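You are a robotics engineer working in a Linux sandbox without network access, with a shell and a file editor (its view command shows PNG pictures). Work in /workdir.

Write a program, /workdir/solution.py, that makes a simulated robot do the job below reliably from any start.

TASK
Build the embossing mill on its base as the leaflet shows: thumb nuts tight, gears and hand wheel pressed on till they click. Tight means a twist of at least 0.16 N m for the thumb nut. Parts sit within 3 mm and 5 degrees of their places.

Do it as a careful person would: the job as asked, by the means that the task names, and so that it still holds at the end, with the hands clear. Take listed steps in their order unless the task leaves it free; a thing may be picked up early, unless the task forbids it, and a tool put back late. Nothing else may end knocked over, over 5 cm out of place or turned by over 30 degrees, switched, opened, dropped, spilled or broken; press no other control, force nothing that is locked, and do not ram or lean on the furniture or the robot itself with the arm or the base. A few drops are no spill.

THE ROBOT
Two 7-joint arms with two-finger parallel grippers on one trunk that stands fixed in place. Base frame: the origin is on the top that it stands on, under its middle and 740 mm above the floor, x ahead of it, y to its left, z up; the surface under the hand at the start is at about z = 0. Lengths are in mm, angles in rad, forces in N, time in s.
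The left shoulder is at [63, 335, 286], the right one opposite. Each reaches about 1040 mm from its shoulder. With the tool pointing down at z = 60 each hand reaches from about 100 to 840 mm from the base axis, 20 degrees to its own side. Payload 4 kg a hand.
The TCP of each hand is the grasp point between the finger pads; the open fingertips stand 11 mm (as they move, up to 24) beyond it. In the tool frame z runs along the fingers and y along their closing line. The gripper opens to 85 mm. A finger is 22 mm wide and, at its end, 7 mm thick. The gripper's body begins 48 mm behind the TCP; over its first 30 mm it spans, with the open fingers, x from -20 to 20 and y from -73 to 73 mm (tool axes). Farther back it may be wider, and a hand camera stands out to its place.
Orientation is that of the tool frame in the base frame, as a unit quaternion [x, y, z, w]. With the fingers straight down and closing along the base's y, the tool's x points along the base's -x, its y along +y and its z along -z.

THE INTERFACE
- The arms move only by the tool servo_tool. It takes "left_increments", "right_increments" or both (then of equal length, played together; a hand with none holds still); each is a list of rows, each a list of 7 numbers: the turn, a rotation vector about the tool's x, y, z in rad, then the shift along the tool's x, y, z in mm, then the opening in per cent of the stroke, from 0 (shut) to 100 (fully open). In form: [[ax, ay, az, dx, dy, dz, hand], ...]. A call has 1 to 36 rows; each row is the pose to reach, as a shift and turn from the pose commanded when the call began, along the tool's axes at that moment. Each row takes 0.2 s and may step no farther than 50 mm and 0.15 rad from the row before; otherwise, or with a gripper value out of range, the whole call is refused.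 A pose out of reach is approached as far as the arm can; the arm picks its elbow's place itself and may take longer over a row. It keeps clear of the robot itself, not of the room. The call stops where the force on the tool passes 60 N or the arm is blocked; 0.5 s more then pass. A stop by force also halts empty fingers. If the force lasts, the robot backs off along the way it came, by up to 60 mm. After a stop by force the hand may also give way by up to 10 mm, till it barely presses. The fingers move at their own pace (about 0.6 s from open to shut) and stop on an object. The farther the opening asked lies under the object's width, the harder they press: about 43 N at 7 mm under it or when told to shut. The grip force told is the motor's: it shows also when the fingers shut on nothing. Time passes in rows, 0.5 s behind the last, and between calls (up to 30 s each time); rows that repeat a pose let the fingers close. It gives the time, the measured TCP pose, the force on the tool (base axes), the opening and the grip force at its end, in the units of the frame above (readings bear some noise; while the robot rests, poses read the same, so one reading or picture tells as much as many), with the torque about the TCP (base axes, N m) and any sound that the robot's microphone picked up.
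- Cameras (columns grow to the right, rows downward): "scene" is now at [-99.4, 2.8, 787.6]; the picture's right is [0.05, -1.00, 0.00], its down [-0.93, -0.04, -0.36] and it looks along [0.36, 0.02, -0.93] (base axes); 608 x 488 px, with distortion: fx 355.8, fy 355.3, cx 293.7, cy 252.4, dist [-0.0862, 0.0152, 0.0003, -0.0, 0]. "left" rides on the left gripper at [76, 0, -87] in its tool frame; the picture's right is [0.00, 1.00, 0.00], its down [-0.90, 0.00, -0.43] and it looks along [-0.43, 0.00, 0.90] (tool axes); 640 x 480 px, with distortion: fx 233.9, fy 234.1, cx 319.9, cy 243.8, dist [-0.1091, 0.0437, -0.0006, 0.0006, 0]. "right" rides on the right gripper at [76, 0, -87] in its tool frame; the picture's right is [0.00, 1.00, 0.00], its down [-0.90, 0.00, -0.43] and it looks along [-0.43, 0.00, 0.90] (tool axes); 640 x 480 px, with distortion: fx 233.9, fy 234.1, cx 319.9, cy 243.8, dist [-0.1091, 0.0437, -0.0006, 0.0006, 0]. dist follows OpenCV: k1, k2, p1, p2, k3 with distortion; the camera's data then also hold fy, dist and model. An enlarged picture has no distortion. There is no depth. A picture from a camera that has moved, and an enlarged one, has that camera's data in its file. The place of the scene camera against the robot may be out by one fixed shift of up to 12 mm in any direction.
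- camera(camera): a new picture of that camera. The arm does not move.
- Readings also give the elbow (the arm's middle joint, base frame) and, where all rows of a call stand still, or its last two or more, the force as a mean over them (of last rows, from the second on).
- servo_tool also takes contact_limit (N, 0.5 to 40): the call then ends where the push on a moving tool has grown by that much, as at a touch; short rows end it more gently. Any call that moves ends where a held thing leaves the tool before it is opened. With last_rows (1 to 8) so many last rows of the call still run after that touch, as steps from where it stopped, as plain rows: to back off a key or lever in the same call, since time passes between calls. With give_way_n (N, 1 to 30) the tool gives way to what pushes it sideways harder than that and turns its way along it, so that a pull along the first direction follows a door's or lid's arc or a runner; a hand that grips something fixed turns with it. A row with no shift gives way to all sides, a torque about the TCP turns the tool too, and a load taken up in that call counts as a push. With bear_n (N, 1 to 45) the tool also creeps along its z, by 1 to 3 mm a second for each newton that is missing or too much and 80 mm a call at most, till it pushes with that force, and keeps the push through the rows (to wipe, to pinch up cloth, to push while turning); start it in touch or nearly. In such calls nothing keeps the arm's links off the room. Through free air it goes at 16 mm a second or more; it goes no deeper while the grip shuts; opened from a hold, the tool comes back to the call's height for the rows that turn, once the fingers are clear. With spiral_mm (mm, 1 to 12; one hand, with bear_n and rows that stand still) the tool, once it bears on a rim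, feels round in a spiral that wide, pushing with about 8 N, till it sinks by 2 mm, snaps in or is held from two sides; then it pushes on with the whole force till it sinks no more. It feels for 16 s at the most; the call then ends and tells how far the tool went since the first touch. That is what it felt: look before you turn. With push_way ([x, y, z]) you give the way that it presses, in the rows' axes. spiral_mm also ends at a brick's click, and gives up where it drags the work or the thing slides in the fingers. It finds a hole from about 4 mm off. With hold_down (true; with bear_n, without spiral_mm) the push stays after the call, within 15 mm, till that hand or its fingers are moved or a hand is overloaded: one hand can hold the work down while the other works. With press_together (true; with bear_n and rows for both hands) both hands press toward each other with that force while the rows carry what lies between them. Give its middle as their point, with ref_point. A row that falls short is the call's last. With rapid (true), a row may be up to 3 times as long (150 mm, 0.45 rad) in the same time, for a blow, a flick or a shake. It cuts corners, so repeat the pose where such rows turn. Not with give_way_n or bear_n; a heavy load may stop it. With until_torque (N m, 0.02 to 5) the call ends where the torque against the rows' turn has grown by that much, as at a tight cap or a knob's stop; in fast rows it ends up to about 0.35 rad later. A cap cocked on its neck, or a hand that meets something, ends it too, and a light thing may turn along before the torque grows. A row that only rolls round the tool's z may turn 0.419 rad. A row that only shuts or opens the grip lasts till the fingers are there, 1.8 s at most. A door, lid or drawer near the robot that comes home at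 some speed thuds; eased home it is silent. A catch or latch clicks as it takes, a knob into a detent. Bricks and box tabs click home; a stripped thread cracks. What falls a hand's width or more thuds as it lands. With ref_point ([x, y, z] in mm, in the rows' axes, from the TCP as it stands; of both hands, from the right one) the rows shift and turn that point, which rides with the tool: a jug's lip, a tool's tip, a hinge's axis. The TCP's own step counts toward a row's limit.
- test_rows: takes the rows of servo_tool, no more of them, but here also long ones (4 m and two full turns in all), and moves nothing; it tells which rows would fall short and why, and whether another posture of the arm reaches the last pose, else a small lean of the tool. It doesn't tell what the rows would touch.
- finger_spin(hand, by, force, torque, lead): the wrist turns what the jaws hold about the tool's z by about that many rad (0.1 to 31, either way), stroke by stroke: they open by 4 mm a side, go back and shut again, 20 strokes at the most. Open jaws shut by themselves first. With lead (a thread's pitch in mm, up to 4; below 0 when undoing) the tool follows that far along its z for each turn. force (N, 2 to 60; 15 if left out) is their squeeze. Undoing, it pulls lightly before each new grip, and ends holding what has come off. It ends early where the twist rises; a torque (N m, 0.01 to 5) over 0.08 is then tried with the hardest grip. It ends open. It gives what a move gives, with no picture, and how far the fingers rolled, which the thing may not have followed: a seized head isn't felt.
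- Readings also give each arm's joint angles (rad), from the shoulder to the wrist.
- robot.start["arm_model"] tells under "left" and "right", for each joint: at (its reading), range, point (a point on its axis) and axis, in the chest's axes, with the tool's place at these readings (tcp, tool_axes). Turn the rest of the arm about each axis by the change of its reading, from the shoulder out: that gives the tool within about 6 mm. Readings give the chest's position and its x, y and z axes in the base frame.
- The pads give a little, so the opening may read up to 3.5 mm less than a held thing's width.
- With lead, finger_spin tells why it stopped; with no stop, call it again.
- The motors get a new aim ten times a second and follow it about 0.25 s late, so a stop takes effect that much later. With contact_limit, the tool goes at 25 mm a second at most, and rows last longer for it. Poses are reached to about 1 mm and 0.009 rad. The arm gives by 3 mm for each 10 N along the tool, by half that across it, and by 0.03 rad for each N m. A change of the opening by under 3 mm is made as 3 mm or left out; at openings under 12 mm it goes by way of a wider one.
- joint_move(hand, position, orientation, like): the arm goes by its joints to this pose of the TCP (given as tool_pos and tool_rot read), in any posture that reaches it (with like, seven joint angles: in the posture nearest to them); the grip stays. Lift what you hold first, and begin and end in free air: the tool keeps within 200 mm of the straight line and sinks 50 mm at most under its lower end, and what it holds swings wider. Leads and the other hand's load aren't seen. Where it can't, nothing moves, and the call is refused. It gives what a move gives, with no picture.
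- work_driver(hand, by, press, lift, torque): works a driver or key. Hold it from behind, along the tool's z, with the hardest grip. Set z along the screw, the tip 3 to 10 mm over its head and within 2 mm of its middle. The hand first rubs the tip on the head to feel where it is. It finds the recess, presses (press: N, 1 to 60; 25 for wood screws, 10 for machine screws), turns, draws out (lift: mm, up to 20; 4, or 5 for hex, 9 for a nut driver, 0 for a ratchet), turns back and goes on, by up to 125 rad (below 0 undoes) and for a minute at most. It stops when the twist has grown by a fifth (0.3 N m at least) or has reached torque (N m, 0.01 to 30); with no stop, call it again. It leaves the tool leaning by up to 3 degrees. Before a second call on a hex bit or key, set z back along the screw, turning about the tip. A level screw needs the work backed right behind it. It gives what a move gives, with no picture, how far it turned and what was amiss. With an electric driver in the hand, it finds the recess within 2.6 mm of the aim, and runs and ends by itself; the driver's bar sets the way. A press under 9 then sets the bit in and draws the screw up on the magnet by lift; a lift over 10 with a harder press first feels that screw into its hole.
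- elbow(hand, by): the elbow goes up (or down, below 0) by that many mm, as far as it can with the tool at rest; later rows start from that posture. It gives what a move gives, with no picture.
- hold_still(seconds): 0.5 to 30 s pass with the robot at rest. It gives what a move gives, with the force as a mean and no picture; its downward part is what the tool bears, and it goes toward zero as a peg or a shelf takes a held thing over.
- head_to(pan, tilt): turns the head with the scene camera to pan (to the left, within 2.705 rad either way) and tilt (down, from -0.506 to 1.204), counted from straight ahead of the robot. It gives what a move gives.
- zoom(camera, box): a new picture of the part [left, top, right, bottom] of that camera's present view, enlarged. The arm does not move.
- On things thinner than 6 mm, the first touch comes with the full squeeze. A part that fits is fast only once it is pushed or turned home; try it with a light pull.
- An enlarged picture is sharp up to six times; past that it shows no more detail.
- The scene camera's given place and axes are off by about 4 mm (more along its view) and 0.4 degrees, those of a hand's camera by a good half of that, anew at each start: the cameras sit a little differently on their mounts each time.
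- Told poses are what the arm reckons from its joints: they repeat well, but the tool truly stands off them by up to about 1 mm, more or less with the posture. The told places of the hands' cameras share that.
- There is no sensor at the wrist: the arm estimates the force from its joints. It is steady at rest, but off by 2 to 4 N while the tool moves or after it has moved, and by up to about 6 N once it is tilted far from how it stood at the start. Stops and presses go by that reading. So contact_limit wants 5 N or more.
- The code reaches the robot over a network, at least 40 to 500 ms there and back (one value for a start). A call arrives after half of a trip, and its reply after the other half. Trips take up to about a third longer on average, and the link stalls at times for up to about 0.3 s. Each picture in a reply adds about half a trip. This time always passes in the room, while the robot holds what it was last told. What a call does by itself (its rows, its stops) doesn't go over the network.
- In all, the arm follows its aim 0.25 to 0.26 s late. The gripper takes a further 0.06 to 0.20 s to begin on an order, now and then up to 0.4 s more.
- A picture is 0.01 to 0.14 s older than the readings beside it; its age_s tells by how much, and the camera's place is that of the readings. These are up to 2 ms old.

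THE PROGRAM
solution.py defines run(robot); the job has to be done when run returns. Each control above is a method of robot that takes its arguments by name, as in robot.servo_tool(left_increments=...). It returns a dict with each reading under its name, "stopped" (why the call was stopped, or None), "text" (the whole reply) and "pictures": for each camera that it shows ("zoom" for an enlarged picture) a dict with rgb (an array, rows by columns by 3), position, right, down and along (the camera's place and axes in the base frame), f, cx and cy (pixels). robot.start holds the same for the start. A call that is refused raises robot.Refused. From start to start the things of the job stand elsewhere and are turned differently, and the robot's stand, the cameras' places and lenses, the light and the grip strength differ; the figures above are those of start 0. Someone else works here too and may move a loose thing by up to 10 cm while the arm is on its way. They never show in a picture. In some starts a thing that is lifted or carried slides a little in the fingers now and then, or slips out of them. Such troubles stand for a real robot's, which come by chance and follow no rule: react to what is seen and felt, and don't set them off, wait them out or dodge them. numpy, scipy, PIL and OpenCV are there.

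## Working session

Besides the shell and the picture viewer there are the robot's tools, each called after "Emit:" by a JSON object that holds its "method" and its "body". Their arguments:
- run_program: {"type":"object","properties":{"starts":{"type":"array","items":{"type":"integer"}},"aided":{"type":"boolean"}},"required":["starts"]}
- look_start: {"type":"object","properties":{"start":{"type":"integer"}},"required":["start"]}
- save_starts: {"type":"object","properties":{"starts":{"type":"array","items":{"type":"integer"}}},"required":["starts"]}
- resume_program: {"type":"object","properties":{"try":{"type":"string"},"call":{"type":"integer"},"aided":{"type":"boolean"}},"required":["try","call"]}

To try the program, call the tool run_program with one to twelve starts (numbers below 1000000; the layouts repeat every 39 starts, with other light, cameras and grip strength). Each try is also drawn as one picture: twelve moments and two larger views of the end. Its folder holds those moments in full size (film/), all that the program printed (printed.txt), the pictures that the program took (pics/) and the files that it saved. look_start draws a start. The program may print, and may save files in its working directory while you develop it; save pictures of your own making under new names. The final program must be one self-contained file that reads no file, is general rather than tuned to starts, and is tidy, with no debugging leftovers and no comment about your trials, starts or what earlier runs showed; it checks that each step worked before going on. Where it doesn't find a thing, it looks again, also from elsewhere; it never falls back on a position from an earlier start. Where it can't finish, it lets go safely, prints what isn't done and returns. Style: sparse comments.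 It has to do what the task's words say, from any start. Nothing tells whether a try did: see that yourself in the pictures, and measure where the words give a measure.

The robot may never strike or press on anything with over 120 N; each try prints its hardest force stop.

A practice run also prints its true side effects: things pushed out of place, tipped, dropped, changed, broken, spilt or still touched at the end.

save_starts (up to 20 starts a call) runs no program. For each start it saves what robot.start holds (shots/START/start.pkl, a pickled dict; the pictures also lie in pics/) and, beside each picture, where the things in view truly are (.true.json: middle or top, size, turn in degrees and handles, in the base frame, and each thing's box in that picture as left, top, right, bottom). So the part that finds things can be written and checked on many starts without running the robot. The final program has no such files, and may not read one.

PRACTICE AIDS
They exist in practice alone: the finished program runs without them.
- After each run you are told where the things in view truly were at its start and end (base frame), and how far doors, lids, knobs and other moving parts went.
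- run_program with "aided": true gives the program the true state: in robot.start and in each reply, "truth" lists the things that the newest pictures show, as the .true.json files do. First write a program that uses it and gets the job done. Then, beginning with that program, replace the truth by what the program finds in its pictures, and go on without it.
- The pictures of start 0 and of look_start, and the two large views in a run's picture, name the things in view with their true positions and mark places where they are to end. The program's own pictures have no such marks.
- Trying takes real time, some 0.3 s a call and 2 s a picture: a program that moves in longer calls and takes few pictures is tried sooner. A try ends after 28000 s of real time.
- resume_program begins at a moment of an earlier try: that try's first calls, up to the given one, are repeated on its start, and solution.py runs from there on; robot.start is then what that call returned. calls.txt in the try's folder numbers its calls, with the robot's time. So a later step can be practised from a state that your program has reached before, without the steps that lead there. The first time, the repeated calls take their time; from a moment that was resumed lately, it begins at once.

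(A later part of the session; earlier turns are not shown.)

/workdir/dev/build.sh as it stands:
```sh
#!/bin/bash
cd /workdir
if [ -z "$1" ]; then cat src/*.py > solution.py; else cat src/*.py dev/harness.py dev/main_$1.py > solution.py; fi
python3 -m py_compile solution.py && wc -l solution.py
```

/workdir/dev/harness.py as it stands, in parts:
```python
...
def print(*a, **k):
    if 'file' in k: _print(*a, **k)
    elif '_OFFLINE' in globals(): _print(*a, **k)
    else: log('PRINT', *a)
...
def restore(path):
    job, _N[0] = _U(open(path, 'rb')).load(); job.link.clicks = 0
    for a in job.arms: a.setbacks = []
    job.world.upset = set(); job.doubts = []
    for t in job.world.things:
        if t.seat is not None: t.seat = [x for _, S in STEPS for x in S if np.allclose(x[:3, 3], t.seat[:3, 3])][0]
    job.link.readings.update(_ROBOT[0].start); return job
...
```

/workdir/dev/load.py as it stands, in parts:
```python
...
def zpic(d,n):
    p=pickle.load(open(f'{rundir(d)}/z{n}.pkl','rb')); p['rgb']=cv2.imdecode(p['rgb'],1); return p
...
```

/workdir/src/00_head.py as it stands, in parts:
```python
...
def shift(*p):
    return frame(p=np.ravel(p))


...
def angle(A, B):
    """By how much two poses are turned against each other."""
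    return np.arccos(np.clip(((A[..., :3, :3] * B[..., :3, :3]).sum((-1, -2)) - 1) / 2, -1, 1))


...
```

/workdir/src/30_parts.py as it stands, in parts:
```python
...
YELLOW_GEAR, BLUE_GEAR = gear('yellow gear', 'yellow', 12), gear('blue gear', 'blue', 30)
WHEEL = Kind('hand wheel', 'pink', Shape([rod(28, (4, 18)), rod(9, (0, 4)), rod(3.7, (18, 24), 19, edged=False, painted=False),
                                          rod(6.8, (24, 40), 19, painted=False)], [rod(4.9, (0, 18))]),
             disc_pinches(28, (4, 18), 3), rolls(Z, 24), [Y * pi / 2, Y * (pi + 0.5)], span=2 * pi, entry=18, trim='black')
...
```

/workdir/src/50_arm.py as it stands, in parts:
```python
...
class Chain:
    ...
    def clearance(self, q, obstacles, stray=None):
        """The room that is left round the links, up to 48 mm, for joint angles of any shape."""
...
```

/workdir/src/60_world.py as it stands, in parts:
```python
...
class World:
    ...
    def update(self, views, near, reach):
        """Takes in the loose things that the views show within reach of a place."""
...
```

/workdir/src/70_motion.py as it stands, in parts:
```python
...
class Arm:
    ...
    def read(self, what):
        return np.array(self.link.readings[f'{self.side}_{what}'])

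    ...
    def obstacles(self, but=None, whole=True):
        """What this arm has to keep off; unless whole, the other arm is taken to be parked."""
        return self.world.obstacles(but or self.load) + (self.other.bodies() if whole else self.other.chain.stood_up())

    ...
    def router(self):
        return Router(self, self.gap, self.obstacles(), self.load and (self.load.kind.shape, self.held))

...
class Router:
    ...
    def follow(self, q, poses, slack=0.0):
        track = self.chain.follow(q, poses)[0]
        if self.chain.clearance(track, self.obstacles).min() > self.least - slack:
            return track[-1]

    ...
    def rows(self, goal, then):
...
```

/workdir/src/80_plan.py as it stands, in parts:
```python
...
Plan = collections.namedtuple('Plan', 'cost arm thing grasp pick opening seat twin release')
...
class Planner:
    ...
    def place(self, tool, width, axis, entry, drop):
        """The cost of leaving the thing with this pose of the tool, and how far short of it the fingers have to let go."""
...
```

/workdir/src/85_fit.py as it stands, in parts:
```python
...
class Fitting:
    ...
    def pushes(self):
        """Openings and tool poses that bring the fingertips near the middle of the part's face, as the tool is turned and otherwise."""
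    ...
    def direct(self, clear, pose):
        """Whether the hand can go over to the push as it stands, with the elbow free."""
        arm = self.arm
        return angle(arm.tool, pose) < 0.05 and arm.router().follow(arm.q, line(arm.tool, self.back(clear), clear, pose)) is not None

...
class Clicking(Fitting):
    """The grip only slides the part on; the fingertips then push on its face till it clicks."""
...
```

```bash
cd /workdir && cat > /tmp/t68.py <<'E'
exec(open('dev/load.py').read())
for d,ck,kind,side,err in (('033_start68','p18',YELLOW_GEAR,0,-2.76),('033_start61','p20',WHEEL,1,0)):
    job=restore(f'runs/{d}/{ck}.ck'); arm=job.arms[side]; thing=[t for t in job.world.things if t.kind is kind][0]
    twin=inv(job.world.mill@thing.seat)@thing.pose
    if kind is WHEEL:
        r=zpic('runs/'+d,442)['readings']; job.link.readings.update(r)
    f=Clicking(Plan(0,arm,thing,None,None,None,None,twin,0),thing.seat); f.place=f.place@shift(0,0,err)
    t=time.time()
    for gap,clear,pose in itertools.islice(f.pushes(),4):
        print(d,gap,clear[:3,3],pose[:3,3],round(angle(arm.tool,pose),2),f.direct(clear,pose),end=' ')
        try: rows=arm.router().rows(clear,[pose]); q=arm.chain.follow(arm.q,rows)[0]; print(len(rows),arm.chain.clearance(q,arm.obstacles())[[0,-1]])
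        except Trouble as e: print(e)
    print(time.time()-t)
E
OMP_NUM_THREADS=1 python3 /tmp/t68.py
```

```text
033_start68 16 [299.86 -15.64 104.09] [299.83  -9.64 104.08] 0.0 True 3 [48. 48.]
033_start68 0 [299.86 -15.49 103.93] [299.83  -9.49 103.93] 0.0 True 3 [48. 48.]
033_start68 16 [300.18 -16.17 102.65] [300.15 -10.17 102.64] 0.08 False 3 [48. 48.]
033_start68 0 [300.17 -16.01 102.5 ] [300.14 -10.01 102.5 ] 0.08 False 3 [48. 48.]
0.5600171089172363
033_start61 16 [295.86 -67.92  52.42] [295.88 -33.92  52.4 ] 0.0 False 38 [19.13 12.8 ]
033_start61 0 [295.82 -67.72  52.36] [295.84 -33.72  52.34] 0.0 False 38 [19.13 12.99]
033_start61 16 [296.72 -68.    53.65] [296.74 -34.    53.63] 0.07 False 5 [19.13 12.27]
033_start61 0 [296.67 -67.81  53.58] [296.69 -33.81  53.56] 0.07 False 5 [19.13 12.43]
1.812317132949829
```

```bash
cd /workdir && cp -r src bak/src_034 && dev/build.sh steps
```

```text
2383 solution.py
```

Emit:
{"method": "run_program", "body": {"starts": [61,63,64,68,53,69,71,73,74,75,76,77]}}

```text
start 61: the program ran to its end; ended at 1700 s after 498 calls; force stops 0; side effects: none; picture: runs/034_start61/film.png
truly, at the start (base frame, mm): side cheek middle [199.0, 454.0, 20.0], turned 17.0 degrees; side cheek middle [364.0, 376.0, 20.0], turned 14.0 degrees; white bearing middle [372.0, 499.0, 20.0], turned -32.0 degrees; white bearing middle [202.0, 244.0, 20.0], turned -62.0 degrees; black bearing middle [363.0, 245.0, 9.0], turned -49.0 degrees; black bearing middle [226.0, 313.0, 9.0], turned -99.0 degrees; pressure pad middle [264.0, 456.0, 4.0], turned -7.0 degrees; pressure pad middle [618.0, 388.0, 4.0], turned 1.0 degrees; feed table middle [503.0, 310.0, 28.0], turned -90.0 degrees; feed table middle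 [487.0, 514.0, 28.0], turned 153.0 degrees; plain roller middle [415.0, -17.0, 22.0], turned -176.0 degrees; patterned roller middle [487.0, -9.0, 22.0], turned -177.0 degrees; top bridge middle [566.0, -194.0, 16.0], turned 7.0 degrees; thumb nut middle [259.0, -108.0, 9.0], turned -13.0 degrees; thumb nut middle [435.0, -377.0, 9.0], turned -63.0 degrees; thumb nut middle [349.0, -348.0, 9.0], turned -177.0 degrees
truly, at the end (base frame, mm): side cheek middle [298.0, 181.0, 34.0], turned -90.0 degrees; side cheek middle [298.0, 40.0, 34.0], turned 90.0 degrees; white bearing middle [298.0, 40.0, 74.0], turned -90.0 degrees; white bearing middle [298.0, 181.0, 74.0], turned -90.0 degrees; black bearing middle [298.0, 41.0, 103.0], turned -90.0 degrees; black bearing middle [298.0, 181.0, 103.0], turned -90.0 degrees; pressure pad middle [298.0, 40.0, 115.0], turned -90.0 degrees; pressure pad middle [298.0, 180.0, 115.0], turned -90.0 degrees; feed table middle [248.0, 111.0, 42.0], turned -90.0 degrees; feed table middle [348.0, 110.0, 42.0], turned 90.0 degrees; plain roller middle [298.0, 97.0, 54.0], turned -179.0 degrees; patterned roller middle [298.0, 106.0, 93.0], turned -179.0 degrees; top bridge middle [298.0, 111.0, 135.0], turned -90.0 degrees; thumb nut middle [328.0, 40.0, 137.0], turned -14.0 degrees; thumb nut middle [268.0, 180.0, 137.0], turned -62.0 degrees; thumb nut middle [268.0, 40.0, 137.0], turned -175.0 degrees
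DONE 1798925038.2984343 1798928386.4941657

start 63: the program ran to its end; ended at 1501 s after 434 calls; force stops 0; side effects: none; picture: runs/034_start63/film.png
truly, at the start (base frame, mm): side cheek middle [382.0, 341.0, 20.0], turned -131.0 degrees; side cheek middle [465.0, 415.0, 20.0], turned -88.0 degrees; white bearing middle [136.0, 460.0, 20.0], turned -71.0 degrees; white bearing middle [306.0, 483.0, 20.0], turned 179.0 degrees; black bearing middle [135.0, 50.0, 9.0], turned 127.0 degrees; black bearing middle [243.0, 375.0, 9.0], turned -117.0 degrees; pressure pad middle [620.0, 452.0, 4.0], turned -147.0 degrees; pressure pad middle [152.0, 235.0, 4.0], turned -65.0 degrees; feed table middle [471.0, 267.0, 28.0], turned -91.0 degrees; feed table middle [448.0, 556.0, 28.0], turned -114.0 degrees; plain roller middle [424.0, 94.0, 22.0], turned -174.0 degrees; patterned roller middle [496.0, 104.0, 22.0], turned -175.0 degrees; top bridge middle [451.0, -217.0, 16.0], turned -79.0 degrees; thumb nut middle [336.0, -283.0, 9.0], turned 74.0 degrees; thumb nut middle [387.0, -84.0, 9.0], turned 163.0 degrees; thumb nut middle [297.0, -210.0, 9.0], turned -175.0 degrees
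truly, at the end (base frame, mm): side cheek middle [298.0, 181.0, 34.0], turned -90.0 degrees; side cheek middle [299.0, 40.0, 34.0], turned -90.0 degrees; white bearing middle [298.0, 181.0, 74.0], turned -90.0 degrees; white bearing middle [299.0, 40.0, 74.0], turned 91.0 degrees; black bearing middle [299.0, 41.0, 103.0], turned -89.0 degrees; black bearing middle [298.0, 181.0, 103.0], turned -90.0 degrees; pressure pad middle [297.0, 180.0, 115.0], turned -91.0 degrees; pressure pad middle [299.0, 40.0, 115.0], turned -89.0 degrees; feed table middle [348.0, 111.0, 42.0], turned -90.0 degrees; feed table middle [248.0, 110.0, 42.0], turned -90.0 degrees; plain roller middle [298.0, 97.0, 54.0], turned -180.0 degrees; patterned roller middle [298.0, 106.0, 93.0], turned -179.0 degrees; top bridge middle [298.0, 111.0, 135.0], turned -90.0 degrees; thumb nut middle [268.0, 180.0, 137.0], turned 75.0 degrees; thumb nut middle [328.0, 180.0, 137.0], turned 167.0 degrees; thumb nut middle [328.0, 40.0, 137.0], turned -170.0 degrees
DONE 1798925080.3080108 1798928195.2749577

start 64: the program ran to its end; ended at 1565 s after 446 calls; force stops 0; side effects: none; picture: runs/034_start64/film.png
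truly, at the start (base frame, mm): side cheek middle [104.0, -36.0, 20.0], turned -129.0 degrees; side cheek middle [60.0, 195.0, 20.0], turned 100.0 degrees; white bearing middle [116.0, 104.0, 20.0], turned 110.0 degrees; black bearing middle [230.0, 399.0, 9.0], turned 118.0 degrees; black bearing middle [159.0, 262.0, 9.0], turned 170.0 degrees; pressure pad middle [409.0, 245.0, 4.0], turned -92.0 degrees; pressure pad middle [437.0, 337.0, 4.0], turned 100.0 degrees; feed table middle [281.0, 205.0, 28.0], turned 36.0 degrees; feed table middle [477.0, 449.0, 28.0], turned -66.0 degrees; plain roller middle [374.0, 10.0, 22.0], turned -167.0 degrees; patterned roller middle [444.0, 29.0, 22.0], turned -168.0 degrees; top bridge middle [448.0, -293.0, 16.0], turned 58.0 degrees; thumb nut middle [323.0, -208.0, 9.0], turned 65.0 degrees; thumb nut middle [225.0, -54.0, 9.0], turned 77.0 degrees; thumb nut middle [39.0, -144.0, 9.0], turned 169.0 degrees; thumb nut middle [186.0, -173.0, 9.0], turned -76.0 degrees
truly, at the end (base frame, mm): side cheek middle [247.0, -10.0, 34.0], turned -90.0 degrees; side cheek middle [248.0, 131.0, 34.0], turned -90.0 degrees; white bearing middle [247.0, -10.0, 74.0], turned 90.0 degrees; white bearing middle [248.0, 131.0, 74.0], turned 90.0 degrees; black bearing middle [248.0, 131.0, 103.0], turned 90.0 degrees; black bearing middle [247.0, -10.0, 103.0], turned 90.0 degrees; pressure pad middle [248.0, 130.0, 115.0], turned -90.0 degrees; pressure pad middle [248.0, -10.0, 115.0], turned 90.0 degrees; feed table middle [298.0, 61.0, 42.0], turned 90.0 degrees; feed table middle [198.0, 60.0, 42.0], turned -90.0 degrees; plain roller middle [248.0, 47.0, 54.0], turned 180.0 degrees; patterned roller middle [248.0, 56.0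, 93.0], turned 180.0 degrees; top bridge middle [247.0, 60.0, 135.0], turned 90.0 degrees; thumb nut middle [278.0, 130.0, 137.0], turned 71.0 degrees; thumb nut middle [218.0, -10.0, 137.0], turned 80.0 degrees; thumb nut middle [218.0, 130.0, 137.0], turned 170.0 degrees
DONE 1798925082.6407056 1798928255.8156898

start 68: the program ran to its end; ended at 576 s after 238 calls; force stops 0; side effects: none; picture: runs/034_start68/film.png
truly, at the start (base frame, mm): side cheek middle [183.0, 42.0, 20.0], turned 153.0 degrees; side cheek middle [539.0, 404.0, 20.0], turned 93.0 degrees; white bearing middle [189.0, 292.0, 20.0], turned 2.0 degrees; white bearing middle [141.0, 416.0, 20.0], turned 177.0 degrees; black bearing middle [400.0, 270.0, 9.0], turned -98.0 degrees; black bearing middle [351.0, 411.0, 9.0], turned 90.0 degrees; pressure pad middle [466.0, 521.0, 4.0], turned -41.0 degrees; pressure pad middle [248.0, 577.0, 4.0], turned -66.0 degrees; feed table middle [495.0, 316.0, 28.0], turned -85.0 degrees; feed table middle [667.0, 387.0, 28.0], turned -6.0 degrees; plain roller middle [437.0, 95.0, 22.0], turned -175.0 degrees; patterned roller middle [509.0, 104.0, 22.0], turned -177.0 degrees; top bridge middle [420.0, -162.0, 16.0], turned -153.0 degrees; thumb nut middle [302.0, -50.0, 9.0], turned 143.0 degrees; thumb nut middle [430.0, -53.0, 9.0], turned 61.0 degrees; thumb nut middle [279.0, -343.0, 9.0], turned 65.0 degrees
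truly, at the end (base frame, mm): side cheek middle [297.0, 180.0, 34.0], turned -90.0 degrees; side cheek middle [298.0, 40.0, 34.0], turned 90.0 degrees; white bearing middle [189.0, 292.0, 20.0], turned 2.0 degrees; white bearing middle [141.0, 416.0, 20.0], turned 177.0 degrees; black bearing middle [400.0, 270.0, 9.0], turned -98.0 degrees; black bearing middle [351.0, 411.0, 9.0], turned 90.0 degrees; pressure pad middle [466.0, 521.0, 4.0], turned -41.0 degrees; pressure pad middle [248.0, 577.0, 4.0], turned -66.0 degrees; feed table middle [348.0, 109.0, 42.0], turned -90.0 degrees; feed table middle [248.0, 110.0, 42.0], turned 90.0 degrees; plain roller middle [437.0, 95.0, 22.0], turned -175.0 degrees; patterned roller middle [509.0, 104.0, 22.0], turned -177.0 degrees; top bridge middle [421.0, -164.0, 16.0], turned -155.0 degrees; thumb nut middle [302.0, -50.0, 9.0], turned 143.0 degrees; thumb nut middle [441.0, -33.0, 12.0], turned 31.0 degrees; thumb nut middle [279.0, -343.0, 9.0], turned 65.0 degrees
EXC olution.py", line 2068, in shove
    raise Hopeless(f'no hand can take the {thing.kind.name}')
<run_path>.Hopeless: no hand can take the plain roller
 1798925100.485099 1798926320.212206

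start 53: the program ran to its end; ended at 1612 s after 401 calls; force stops 0; side effects: none; picture: runs/034_start53/film.png
truly, at the start (base frame, mm): side cheek middle [183.0, 54.0, 20.0], turned -147.0 degrees; side cheek middle [120.0, 141.0, 20.0], turned -174.0 degrees; white bearing middle [303.0, 339.0, 20.0], turned 6.0 degrees; white bearing middle [389.0, 446.0, 20.0], turned -147.0 degrees; black bearing middle [294.0, 470.0, 9.0], turned 161.0 degrees; black bearing middle [166.0, 334.0, 9.0], turned 40.0 degrees; pressure pad middle [617.0, 405.0, 4.0], turned -132.0 degrees; pressure pad middle [508.0, 438.0, 4.0], turned 12.0 degrees; feed table middle [452.0, 280.0, 28.0], turned -54.0 degrees; feed table middle [282.0, 624.0, 28.0], turned 74.0 degrees; plain roller middle [418.0, 91.0, 22.0], turned -176.0 degrees; patterned roller middle [490.0, 99.0, 22.0], turned -178.0 degrees; top bridge middle [473.0, -146.0, 16.0], turned 82.0 degrees; thumb nut middle [271.0, -65.0, 9.0], turned 44.0 degrees; thumb nut middle [253.0, -259.0, 9.0], turned -128.0 degrees; thumb nut middle [345.0, -270.0, 9.0], turned -87.0 degrees
truly, at the end (base frame, mm): side cheek middle [299.0, 181.0, 34.0], turned -90.0 degrees; side cheek middle [298.0, 40.0, 34.0], turned -90.0 degrees; white bearing middle [298.0, 181.0, 74.0], turned 90.0 degrees; white bearing middle [298.0, 40.0, 74.0], turned -90.0 degrees; black bearing middle [298.0, 40.0, 103.0], turned 90.0 degrees; black bearing middle [298.0, 181.0, 103.0], turned 90.0 degrees; pressure pad middle [298.0, 40.0, 115.0], turned -90.0 degrees; pressure pad middle [298.0, 180.0, 115.0], turned 90.0 degrees; feed table middle [348.0, 110.0, 42.0], turned -90.0 degrees; feed table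 middle [248.0, 110.0, 42.0], turned 90.0 degrees; plain roller middle [298.0, 97.0, 54.0], turned 180.0 degrees; patterned roller middle [298.0, 106.0, 93.0], turned -180.0 degrees; top bridge middle [298.0, 110.0, 135.0], turned 90.0 degrees; thumb nut middle [328.0, 180.0, 137.0], turned 45.0 degrees; thumb nut middle [328.0, 40.0, 137.0], turned -126.0 degrees; thumb nut middle [268.0, 180.0, 137.0], turned -100.0 degrees
DONE 1798925109.3013394 1798928324.9854865

start 69: the program ran to its end; ended at 1713 s after 619 calls; force stops 0; side effects: none; picture: runs/034_start69/film.png
truly, at the start (base frame, mm): side cheek middle [291.0, -80.0, 20.0], turned -84.0 degrees; side cheek middle [288.0, 233.0, 20.0], turned 154.0 degrees; white bearing middle [357.0, 127.0, 20.0], turned -89.0 degrees; white bearing middle [100.0, 185.0, 20.0], turned -154.0 degrees; black bearing middle [173.0, -180.0, 9.0], turned -13.0 degrees; black bearing middle [351.0, 7.0, 9.0], turned 98.0 degrees; pressure pad middle [246.0, 56.0, 4.0], turned 1.0 degrees; pressure pad middle [452.0, 184.0, 4.0], turned 145.0 degrees; feed table middle [464.0, 62.0, 28.0], turned -78.0 degrees; feed table middle [652.0, 143.0, 28.0], turned 78.0 degrees; plain roller middle [430.0, -201.0, 22.0], turned -179.0 degrees; patterned roller middle [502.0, -197.0, 22.0], turned 179.0 degrees; top bridge middle [436.0, -463.0, 16.0], turned 1.0 degrees; thumb nut middle [193.0, -459.0, 9.0], turned 30.0 degrees; thumb nut middle [303.0, -504.0, 9.0], turned -82.0 degrees; thumb nut middle [253.0, -314.0, 9.0], turned 1.0 degrees
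truly, at the end (base frame, mm): side cheek middle [298.0, -120.0, 34.0], turned -90.0 degrees; side cheek middle [298.0, -260.0, 34.0], turned 90.0 degrees; white bearing middle [298.0, -120.0, 74.0], turned -90.0 degrees; white bearing middle [298.0, -260.0, 74.0], turned -90.0 degrees; black bearing middle [298.0, -260.0, 103.0], turned -90.0 degrees; black bearing middle [298.0, -120.0, 103.0], turned 90.0 degrees; pressure pad middle [299.0, -259.0, 115.0], turned 90.0 degrees; pressure pad middle [299.0, -119.0, 115.0], turned 90.0 degrees; feed table middle [348.0, -190.0, 42.0], turned -90.0 degrees; feed table middle [248.0, -190.0, 42.0], turned 90.0 degrees; plain roller middle [298.0, -205.0, 54.0], turned 180.0 degrees; patterned roller middle [298.0, -195.0, 93.0], turned 180.0 degrees; top bridge middle [298.0, -190.0, 135.0], turned 90.0 degrees; thumb nut middle [328.0, -260.0, 137.0], turned 32.0 degrees; thumb nut middle [328.0, -120.0, 137.0], turned -76.0 degrees; thumb nut middle [268.0, -120.0, 137.0], turned 3.0 degrees
EXC ): raise RuntimeError('CAP')
                                                                             ^^^^^^^^^^^^^^^^^^^^^^^^^
RuntimeError: CAP
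 1798925044.945517 1798928064.506293

start 71: the program ran to its end; ended at 2206 s after 644 calls; force stops 0; side effects: none; picture: runs/034_start71/film.png
truly, at the start (base frame, mm): side cheek middle [253.0, -136.0, 20.0], turned -93.0 degrees; side cheek middle [162.0, 418.0, 20.0], turned -56.0 degrees; white bearing middle [409.0, 318.0, 20.0], turned -135.0 degrees; white bearing middle [157.0, 103.0, 20.0], turned 55.0 degrees; black bearing middle [168.0, 341.0, 9.0], turned 112.0 degrees; black bearing middle [173.0, 260.0, 9.0], turned 87.0 degrees; pressure pad middle [56.0, 101.0, 4.0], turned -111.0 degrees; pressure pad middle [301.0, 315.0, 4.0], turned -86.0 degrees; feed table middle [428.0, 226.0, 28.0], turned -10.0 degrees; feed table middle [581.0, 352.0, 28.0], turned -2.0 degrees; plain roller middle [422.0, 35.0, 22.0], turned -159.0 degrees; patterned roller middle [488.0, 64.0, 22.0], turned -161.0 degrees; top bridge middle [614.0, -309.0, 16.0], turned 36.0 degrees; thumb nut middle [305.0, -243.0, 9.0], turned 94.0 degrees; thumb nut middle [479.0, -138.0, 9.0], turned 101.0 degrees; thumb nut middle [346.0, -164.0, 9.0], turned -73.0 degrees
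truly, at the end (base frame, mm): side cheek middle [298.0, 81.0, 34.0], turned -90.0 degrees; side cheek middle [298.0, -60.0, 34.0], turned -90.0 degrees; white bearing middle [298.0, -60.0, 74.0], turned -90.0 degrees; white bearing middle [297.0, 81.0, 74.0], turned 90.0 degrees; black bearing middle [297.0, 81.0, 103.0], turned -90.0 degrees; black bearing middle [298.0, -59.0, 103.0], turned -90.0 degrees; pressure pad middle [298.0, -59.0, 115.0], turned -90.0 degrees; pressure pad middle [297.0, 81.0, 115.0], turned -90.0 degrees; feed table middle [348.0, 10.0, 42.0], turned -90.0 degrees; feed table middle [248.0, 11.0, 42.0], turned -90.0 degrees; plain roller middle [298.0, -3.0, 54.0], turned -180.0 degrees; patterned roller middle [298.0, 6.0, 93.0], turned -179.0 degrees; top bridge middle [298.0, 11.0, 135.0], turned 90.0 degrees; thumb nut middle [328.0, -60.0, 137.0], turned 96.0 degrees; thumb nut middle [328.0, 80.0, 137.0], turned 104.0 degrees; thumb nut middle [268.0, 80.0, 137.0], turned -73.0 degrees
DONE 1798925069.1307309 1798928971.0195773

start 73: the program ran to its end; ended at 1678 s after 477 calls; force stops 0; side effects: none; picture: runs/034_start73/film.png
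truly, at the start (base frame, mm): side cheek middle [276.0, 80.0, 20.0], turned 143.0 degrees; side cheek middle [201.0, 160.0, 20.0], turned -92.0 degrees; white bearing middle [165.0, 205.0, 20.0], turned -95.0 degrees; white bearing middle [359.0, 243.0, 20.0], turned 29.0 degrees; black bearing middle [159.0, 377.0, 9.0], turned -87.0 degrees; black bearing middle [145.0, -85.0, 9.0], turned -146.0 degrees; pressure pad middle [559.0, 237.0, 4.0], turned 104.0 degrees; pressure pad middle [344.0, 379.0, 4.0], turned -110.0 degrees; feed table middle [400.0, 94.0, 28.0], turned -19.0 degrees; feed table middle [561.0, 348.0, 28.0], turned -151.0 degrees; plain roller middle [411.0, -75.0, 22.0], turned -178.0 degrees; patterned roller middle [484.0, -69.0, 22.0], turned -179.0 degrees; top bridge middle [529.0, -405.0, 16.0], turned 7.0 degrees; thumb nut middle [315.0, -234.0, 9.0], turned -118.0 degrees; thumb nut middle [310.0, -406.0, 9.0], turned -143.0 degrees; thumb nut middle [386.0, -489.0, 9.0], turned 15.0 degrees
truly, at the end (base frame, mm): side cheek middle [299.0, -160.0, 34.0], turned -90.0 degrees; side cheek middle [298.0, -19.0, 34.0], turned -90.0 degrees; white bearing middle [299.0, -160.0, 74.0], turned -90.0 degrees; white bearing middle [298.0, -19.0, 74.0], turned 90.0 degrees; black bearing middle [299.0, -160.0, 103.0], turned -90.0 degrees; black bearing middle [298.0, -19.0, 103.0], turned -90.0 degrees; pressure pad middle [299.0, -19.0, 115.0], turned 90.0 degrees; pressure pad middle [299.0, -160.0, 115.0], turned -90.0 degrees; feed table middle [349.0, -90.0, 42.0], turned -90.0 degrees; feed table middle [248.0, -90.0, 42.0], turned 90.0 degrees; plain roller middle [298.0, -103.0, 54.0], turned -180.0 degrees; patterned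 roller middle [298.0, -94.0, 93.0], turned -179.0 degrees; top bridge middle [299.0, -90.0, 135.0], turned 90.0 degrees; thumb nut middle [268.0, -20.0, 137.0], turned -117.0 degrees; thumb nut middle [328.0, -160.0, 137.0], turned -144.0 degrees; thumb nut middle [328.0, -20.0, 137.0], turned 17.0 degrees
DONE 1798925106.109098 1798928330.7421312

start 74: the program ran to its end; ended at 1629 s after 471 calls; force stops 0; side effects: none; picture: runs/034_start74/film.png
truly, at the start (base frame, mm): side cheek middle [298.0, 192.0, 20.0], turned -63.0 degrees; side cheek middle [477.0, 389.0, 20.0], turned 179.0 degrees; white bearing middle [94.0, 57.0, 20.0], turned 89.0 degrees; white bearing middle [103.0, 223.0, 20.0], turned 28.0 degrees; black bearing middle [165.0, -43.0, 9.0], turned 129.0 degrees; black bearing middle [343.0, 49.0, 9.0], turned -172.0 degrees; pressure pad middle [385.0, 238.0, 4.0], turned 22.0 degrees; pressure pad middle [538.0, 255.0, 4.0], turned 6.0 degrees; feed table middle [423.0, 89.0, 28.0], turned -89.0 degrees; feed table middle [354.0, 369.0, 28.0], turned -32.0 degrees; plain roller middle [421.0, -167.0, 22.0], turned -168.0 degrees; patterned roller middle [491.0, -149.0, 22.0], turned -169.0 degrees; top bridge middle [541.0, -431.0, 16.0], turned -68.0 degrees; thumb nut middle [250.0, -288.0, 9.0], turned 23.0 degrees; thumb nut middle [135.0, -486.0, 9.0], turned 18.0 degrees; thumb nut middle [304.0, -214.0, 9.0], turned -24.0 degrees
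truly, at the end (base frame, mm): side cheek middle [298.0, -160.0, 34.0], turned -90.0 degrees; side cheek middle [298.0, -19.0, 34.0], turned 90.0 degrees; white bearing middle [298.0, -19.0, 74.0], turned 90.0 degrees; white bearing middle [298.0, -160.0, 74.0], turned 90.0 degrees; black bearing middle [298.0, -19.0, 103.0], turned 90.0 degrees; black bearing middle [298.0, -159.0, 103.0], turned -90.0 degrees; pressure pad middle [298.0, -19.0, 115.0], turned 90.0 degrees; pressure pad middle [297.0, -160.0, 115.0], turned 90.0 degrees; feed table middle [348.0, -90.0, 42.0], turned -90.0 degrees; feed table middle [248.0, -90.0, 42.0], turned -91.0 degrees; plain roller middle [298.0, -103.0, 54.0], turned -180.0 degrees; patterned roller middle [298.0, -94.0, 93.0], turned -179.0 degrees; top bridge middle [299.0, -90.0, 135.0], turned -90.0 degrees; thumb nut middle [268.0, -20.0, 137.0], turned 23.0 degrees; thumb nut middle [268.0, -160.0, 137.0], turned 19.0 degrees; thumb nut middle [328.0, -20.0, 137.0], turned -26.0 degrees
DONE 1798925045.280061 1798928128.159779

start 75: the program ran to its end; ended at 1506 s after 413 calls; force stops 0; side effects: none; picture: runs/034_start75/film.png
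truly, at the start (base frame, mm): side cheek middle [171.0, 328.0, 20.0], turned 17.0 degrees; side cheek middle [479.0, 475.0, 20.0], turned 131.0 degrees; white bearing middle [143.0, -33.0, 20.0], turned -162.0 degrees; white bearing middle [275.0, 320.0, 20.0], turned -52.0 degrees; black bearing middle [385.0, 154.0, 9.0], turned -2.0 degrees; black bearing middle [289.0, 211.0, 9.0], turned 111.0 degrees; pressure pad middle [123.0, 78.0, 4.0], turned 119.0 degrees; pressure pad middle [374.0, 295.0, 4.0], turned -133.0 degrees; feed table middle [484.0, 207.0, 28.0], turned -100.0 degrees; feed table middle [514.0, 346.0, 28.0], turned -129.0 degrees; plain roller middle [437.0, -5.0, 22.0], turned -175.0 degrees; patterned roller middle [509.0, 4.0, 22.0], turned -177.0 degrees; top bridge middle [505.0, -302.0, 16.0], turned -87.0 degrees; thumb nut middle [323.0, -182.0, 9.0], turned -17.0 degrees; thumb nut middle [393.0, -216.0, 9.0], turned -112.0 degrees; thumb nut middle [346.0, -363.0, 9.0], turned -28.0 degrees
truly, at the end (base frame, mm): side cheek middle [298.0, -60.0, 34.0], turned 90.0 degrees; side cheek middle [297.0, 81.0, 34.0], turned 90.0 degrees; white bearing middle [298.0, 81.0, 74.0], turned -90.0 degrees; white bearing middle [298.0, -60.0, 74.0], turned -90.0 degrees; black bearing middle [298.0, 81.0, 103.0], turned 90.0 degrees; black bearing middle [298.0, -60.0, 103.0], turned 90.0 degrees; pressure pad middle [298.0, -59.0, 115.0], turned 90.0 degrees; pressure pad middle [298.0, 81.0, 115.0], turned -90.0 degrees; feed table middle [348.0, 10.0, 42.0], turned -90.0 degrees; feed table middle [248.0, 9.0, 42.0], turned -90.0 degrees; plain roller middle [298.0, -3.0, 54.0], turned 0.0 degrees; patterned roller middle [298.0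, 6.0, 93.0], turned -179.0 degrees; top bridge middle [298.0, 10.0, 135.0], turned -90.0 degrees; thumb nut middle [268.0, 80.0, 137.0], turned -14.0 degrees; thumb nut middle [328.0, 80.0, 137.0], turned -108.0 degrees; thumb nut middle [328.0, -60.0, 137.0], turned -26.0 degrees
DONE 1798925047.9379952 1798928045.1557918

start 76: the program ran to its end; ended at 1742 s after 535 calls; force stops 0; side effects: none; picture: runs/034_start76/film.png
truly, at the start (base frame, mm): side cheek middle [179.0, 291.0, 20.0], turned 141.0 degrees; side cheek middle [410.0, 569.0, 20.0], turned -162.0 degrees; white bearing middle [329.0, 401.0, 20.0], turned -156.0 degrees; white bearing middle [320.0, 306.0, 20.0], turned 130.0 degrees; black bearing middle [394.0, 50.0, 9.0], turned -2.0 degrees; black bearing middle [102.0, 466.0, 9.0], turned -46.0 degrees; pressure pad middle [347.0, 485.0, 4.0], turned -111.0 degrees; pressure pad middle [572.0, 460.0, 4.0], turned 137.0 degrees; feed table middle [473.0, 357.0, 28.0], turned -109.0 degrees; feed table middle [569.0, 583.0, 28.0], turned 162.0 degrees; plain roller middle [437.0, 146.0, 22.0], turned -175.0 degrees; patterned roller middle [509.0, 155.0, 22.0], turned -177.0 degrees; top bridge middle [545.0, -183.0, 16.0], turned 105.0 degrees; thumb nut middle [376.0, -126.0, 9.0], turned -35.0 degrees; thumb nut middle [311.0, -74.0, 9.0], turned -52.0 degrees; thumb nut middle [346.0, 26.0, 9.0], turned -171.0 degrees
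truly, at the end (base frame, mm): side cheek middle [298.0, 231.0, 34.0], turned 90.0 degrees; side cheek middle [298.0, 90.0, 34.0], turned -90.0 degrees; white bearing middle [298.0, 90.0, 74.0], turned -90.0 degrees; white bearing middle [298.0, 231.0, 74.0], turned 90.0 degrees; black bearing middle [298.0, 91.0, 103.0], turned -90.0 degrees; black bearing middle [298.0, 231.0, 103.0], turned -90.0 degrees; pressure pad middle [297.0, 231.0, 115.0], turned -90.0 degrees; pressure pad middle [298.0, 91.0, 115.0], turned 90.0 degrees; feed table middle [347.0, 161.0, 42.0], turned -90.0 degrees; feed table middle [248.0, 160.0, 42.0], turned -89.0 degrees; plain roller middle [298.0, 147.0, 54.0], turned -180.0 degrees; patterned roller middle [298.0, 156.0, 93.0], turned -179.0 degrees; top bridge middle [298.0, 160.0, 135.0], turned 90.0 degrees; thumb nut middle [268.0, 230.0, 137.0], turned -33.0 degrees; thumb nut middle [268.0, 90.0, 137.0], turned -49.0 degrees; thumb nut middle [328.0, 230.0, 137.0], turned -165.0 degrees
DONE 1798925114.8219218 1798928530.2489386

start 77: the program ran to its end; ended at 1670 s after 489 calls; force stops 0; side effects: none; picture: runs/034_start77/film.png
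truly, at the start (base frame, mm): side cheek middle [162.0, 421.0, 20.0], turned 179.0 degrees; side cheek middle [175.0, 253.0, 20.0], turned 173.0 degrees; white bearing middle [339.0, 618.0, 20.0], turned -30.0 degrees; white bearing middle [132.0, 632.0, 20.0], turned 28.0 degrees; black bearing middle [368.0, 304.0, 9.0], turned 4.0 degrees; black bearing middle [305.0, 328.0, 9.0], turned -146.0 degrees; pressure pad middle [562.0, 616.0, 4.0], turned 127.0 degrees; pressure pad middle [481.0, 347.0, 4.0], turned 4.0 degrees; feed table middle [256.0, 467.0, 28.0], turned -1.0 degrees; feed table middle [513.0, 458.0, 28.0], turned -162.0 degrees; plain roller middle [435.0, 191.0, 22.0], turned -175.0 degrees; patterned roller middle [507.0, 201.0, 22.0], turned -176.0 degrees; top bridge middle [502.0, -290.0, 16.0], turned 34.0 degrees; thumb nut middle [291.0, -87.0, 9.0], turned -17.0 degrees; thumb nut middle [503.0, 17.0, 9.0], turned 85.0 degrees; thumb nut middle [119.0, -85.0, 9.0], turned -134.0 degrees
truly, at the end (base frame, mm): side cheek middle [299.0, 231.0, 34.0], turned 90.0 degrees; side cheek middle [298.0, 90.0, 34.0], turned 90.0 degrees; white bearing middle [299.0, 231.0, 74.0], turned -90.0 degrees; white bearing middle [299.0, 90.0, 74.0], turned 90.0 degrees; black bearing middle [299.0, 90.0, 103.0], turned -90.0 degrees; black bearing middle [299.0, 231.0, 103.0], turned -90.0 degrees; pressure pad middle [297.0, 231.0, 115.0], turned 90.0 degrees; pressure pad middle [299.0, 91.0, 115.0], turned 90.0 degrees; feed table middle [248.0, 160.0, 42.0], turned -90.0 degrees; feed table middle [348.0, 160.0, 42.0], turned -90.0 degrees; plain roller middle [298.0, 147.0, 54.0], turned -179.0 degrees; patterned roller middle [299.0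, 156.0, 93.0], turned -180.0 degrees; top bridge middle [298.0, 161.0, 135.0], turned 90.0 degrees; thumb nut middle [328.0, 90.0, 137.0], turned -14.0 degrees; thumb nut middle [268.0, 230.0, 137.0], turned 89.0 degrees; thumb nut middle [268.0, 90.0, 137.0], turned -132.0 degrees
DONE 1798925085.0266058 1798928380.9106276
```

```bash
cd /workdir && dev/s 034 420
```

```text
## 034_start53
  5 plain @93: OFF108[0.71, 0.04, 2.28, -1.76, 0.69, 0.01]
  6 white @108: sp
  10 black@170: sp OFF189[0.88, 0.91, 2.02, -0.08, -0.28, 0.02]
  16 thumb@277: sp
  17 thumb@299: OFF314[0.87, 0.06, 0.36, 7.19, -0.57, 0.5] [314 SQUARE [   1.19    2.64   31.11  105.33 ]
  19 blue @350: sp
  20 hand @374: sp
## 034_start61
  3 side c@61: SL71(0.86 4,2,-0d)
  4 side c@78: [78 SEARCH] SL130(0.65 3,5,8d) SL132(0.82 5,-3,7d) [132 has slid too far in fingers] sp
  5 plain @166: SL173(0.54 -2,1,0d) OFF181[0.66, -0.43, 1.52, -2.63, 1.02, 0.01]
  7 white @198: sp
  8 patter@214: SL223(0.62 2,6,-2d)
  9 black @229: sp
  10 black@244: sp
  11 press@261: [270 left fingers] [272 SEARCH] sp
  16 thumb@375: OFF390[0.83, -0.52, 1.1, 6.9, -0.6, -0.57] [390 SQUARE [ -1.8    3.38  29.45 163.08 -67.]
  17 thumb@403: sp
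  19 blue @447: sp
## 034_start63
  3 side c@61: sp
  4 side c@78: sp
  5 plain @95: OFF111[0.63, 0.74, 1.57, -2.62, 1.1, -0.0]
  7 white @126: [126 SEARCH] sp
  9 black @192: sp
  10 black@207: sp
  11 press@223: sp
  13 top b@256: sp
  16 thumb@310: sp
  17 thumb@331: OFF346[0.86, -0.4, 0.1, 7.16, -0.29, -0.65] [346 SQUARE [   4.04   -0.98   30.68 -176.41 ]
  19 blue @381: SL391(0.49 -3,4,-7d) sp
## 034_start64
  4 side c@76: sp
  5 plain @97: OFF112[0.69, -0.51, 0.95, -3.06, 0.67, -0.0]
  7 white @130: [130 SEARCH]
  9 black @207: sp
  10 black@222: sp
  12 press@255: sp
  13 top b@272: SL281(0.69 4,8,-0d) sp
  17 thumb@345: OFF360[0.85, 0.17, 0.53, 7.19, -0.45, 0.15] [360 SQUARE [ -6.25 -10.58  32.42 -76.61 132.]
## 034_start68
  2 feed t@45: RELOC [70 left fingers] RELOC SL92(0.46 2,-1,1d) RELOC
  3 side c@125: [133 left fingers] sp
  4 side c@163: thud171 [171 left fingers] RELOC sp sp OFF220[0.83, -0.92, -1.9, -0.93, 0.64, -0.49]
  5 plain @220: [220 SEARCH] [238 SHOVE [438.06  96.48  20.33]] !!<run_path>.Hopeless: no hand can take the plain roller
## 034_start69
  0 way@31: RELOC
  3 side c@101: sp
  4 side c@118: sp
  6 white @151: sp
  9 black @198: sp
  10 black@213: sp
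  14 thumb@279: sp
  15 thumb@300: sp OFF317[0.85, -0.11, -0.36, 8.16, -0.29, -0.06] [317 SQUARE [   1.9    -6.6    29.93 -120.7  ]
  16 thumb@330: sp OFF346[0.86, -0.86, -1.56, 7.62, 0.07, -0.47] [346 SQUARE [   7.68   -3.05   31.06 -166.25 ]
  17 thumb@358: [358 SEARCH] [391 SEARCH] [422 SEARCH] [454 SEARCH] [477 fingers did not close on thumb nut] [489 SEARCH] [521 SEARCH] [553 SEARCH] [585 SEARCH] [608 fingers did not close on thumb nut] !!RuntimeError: CAP
## 034_start71
  3 side c@59: sp
  4 side c@76: [76 SEARCH] SL136(0.71 2,4,5d) SL144(0.78 -3,-3,-6d)
  5 plain @151: OFF167[0.66, 1.14, 0.7, -3.22, 0.28, 0.0]
  8 patter@198: SL206(0.61 2,-5,1d) sp
  9 black @215: [224 left fingers] [245 left arm has no free way] [264 left arm has no free way] [283 left arm has no free way] sp
  10 black@311: RELOC thud333 [333 left fingers] RELOC SL375(0.91 1,2,-4d) [375 has slid too far in fingers] sp
  11 press@411: sp OFF429[0.86, 1.97, -1.12, 0.83, 0.09, -0.83]
  12 press@429: sp
  13 top b@445: sp
  16 thumb@499: sp OFF516[0.82, 1.29, -0.42, 7.71, 0.03, -0.34] [516 SQUARE [  3.57   2.81  30.73 170.61  45.]
  18 yello@549: SL557(0.11 0,0,-0d) [557 yellow gear is not where fingers expecte] sp
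  19 blue @595: SL606(0.9 1,-3,-7d)
## 034_start73
  3 side c@59: [67 left fingers]
  4 side c@97: RELOC thud105 [105 left fingers] RELOC sp
  7 white @194: sp
  9 black @226: sp
  10 black@243: sp
  11 press@259: sp
  16 thumb@347: OFF362[0.83, -0.87, -0.59, 6.03, -0.09, -0.47] [362 SQUARE [  4.13  -0.07  29.38 178.43  23.]
  17 thumb@374: OFF390[0.83, -0.74, -0.65, 6.43, 0.44, -0.47] [390 SQUARE [  3.09   2.72  30.64 161.97  67.]
## 034_start74
  3 side c@59: sp
  6 white @107: sp
  7 white @123: sp
  10 black@169: sp
  12 press@206: [213 fingers did not close on pressure pad]
  13 top b@242: sp
  14 thumb@259: OFF274[0.87, -0.64, 0.94, 6.67, -0.45, 0.08] [274 SQUARE [   2.42   -6.82   31.24 -131.75 ]
  16 thumb@308: OFF323[0.82, 0.81, 0.07, 6.08, -0.78, 0.05] [323 SQUARE [   1.66    1.22   30.01   44.52 ]
  17 thumb@336: [336 SEARCH] OFF388[0.87, -0.22, 0.26, 7.51, -0.41, -0.0] [388 SQUARE [   2.77   -3.3    31.64 -145.54 ]
## 034_start75
  3 side c@62: sp
  7 white @128: [128 SEARCH] sp
  9 black @177: sp
  10 black@192: sp
  11 press@208: sp
  12 press@224: sp
  13 top b@241: sp
  16 thumb@296: sp
## 034_start76
  3 side c@64: sp
  4 side c@81: SL90(0.76 3,-0,6d) [90 has slid too far in fingers] thud116 [116 left fingers] RELOC
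  6 white @176: [176 SEARCH] sp
  8 patter@234: [234 SEARCH]
  9 black @266: sp
  10 black@281: [281 SEARCH] sp sp
  11 press@334: sp
  12 press@350: sp
  14 thumb@382: OFF397[0.88, -0.12, 1.11, 6.76, -0.27, -0.31] [397 SQUARE [  -0.09   -4.34   31.42 -121.99 ]
  18 yello@466: SL476(0.47 -0,-4,3d) sp
## 034_start77
  1 feed t@31: SL38(0.78 -4,0,-0d)
  3 side c@61: sp
  4 side c@79: SL88(0.73 3,1,7d) [88 has slid too far in fingers] OFF116[0.9, -0.44, -0.18, 1.04, 0.12, -0.08]
  6 white @131: sp
  7 white @146: [146 SEARCH] sp
  9 black @230: sp
  10 black@246: sp
  11 press@262: sp
  13 top b@294: sp
  14 thumb@311: OFF328[0.86, -0.35, 0.01, 7.5, -0.38, -0.06] [328 SQUARE [   1.1    -3.53   31.52 -137.41 ]
  15 thumb@341: sp
  16 thumb@362: sp OFF383[0.83, -0.67, -2.04, -0.25, 0.57, -0.85]
  17 thumb@383: sp OFF400[0.85, -0.92, -0.98, 7.16, 0.25, -0.73] [400 SQUARE [  2.04   3.96  30.12 161.98  67.] OFF412[0.84, -0.49, -2.21, -0.66, 0.14, -0.55]
```

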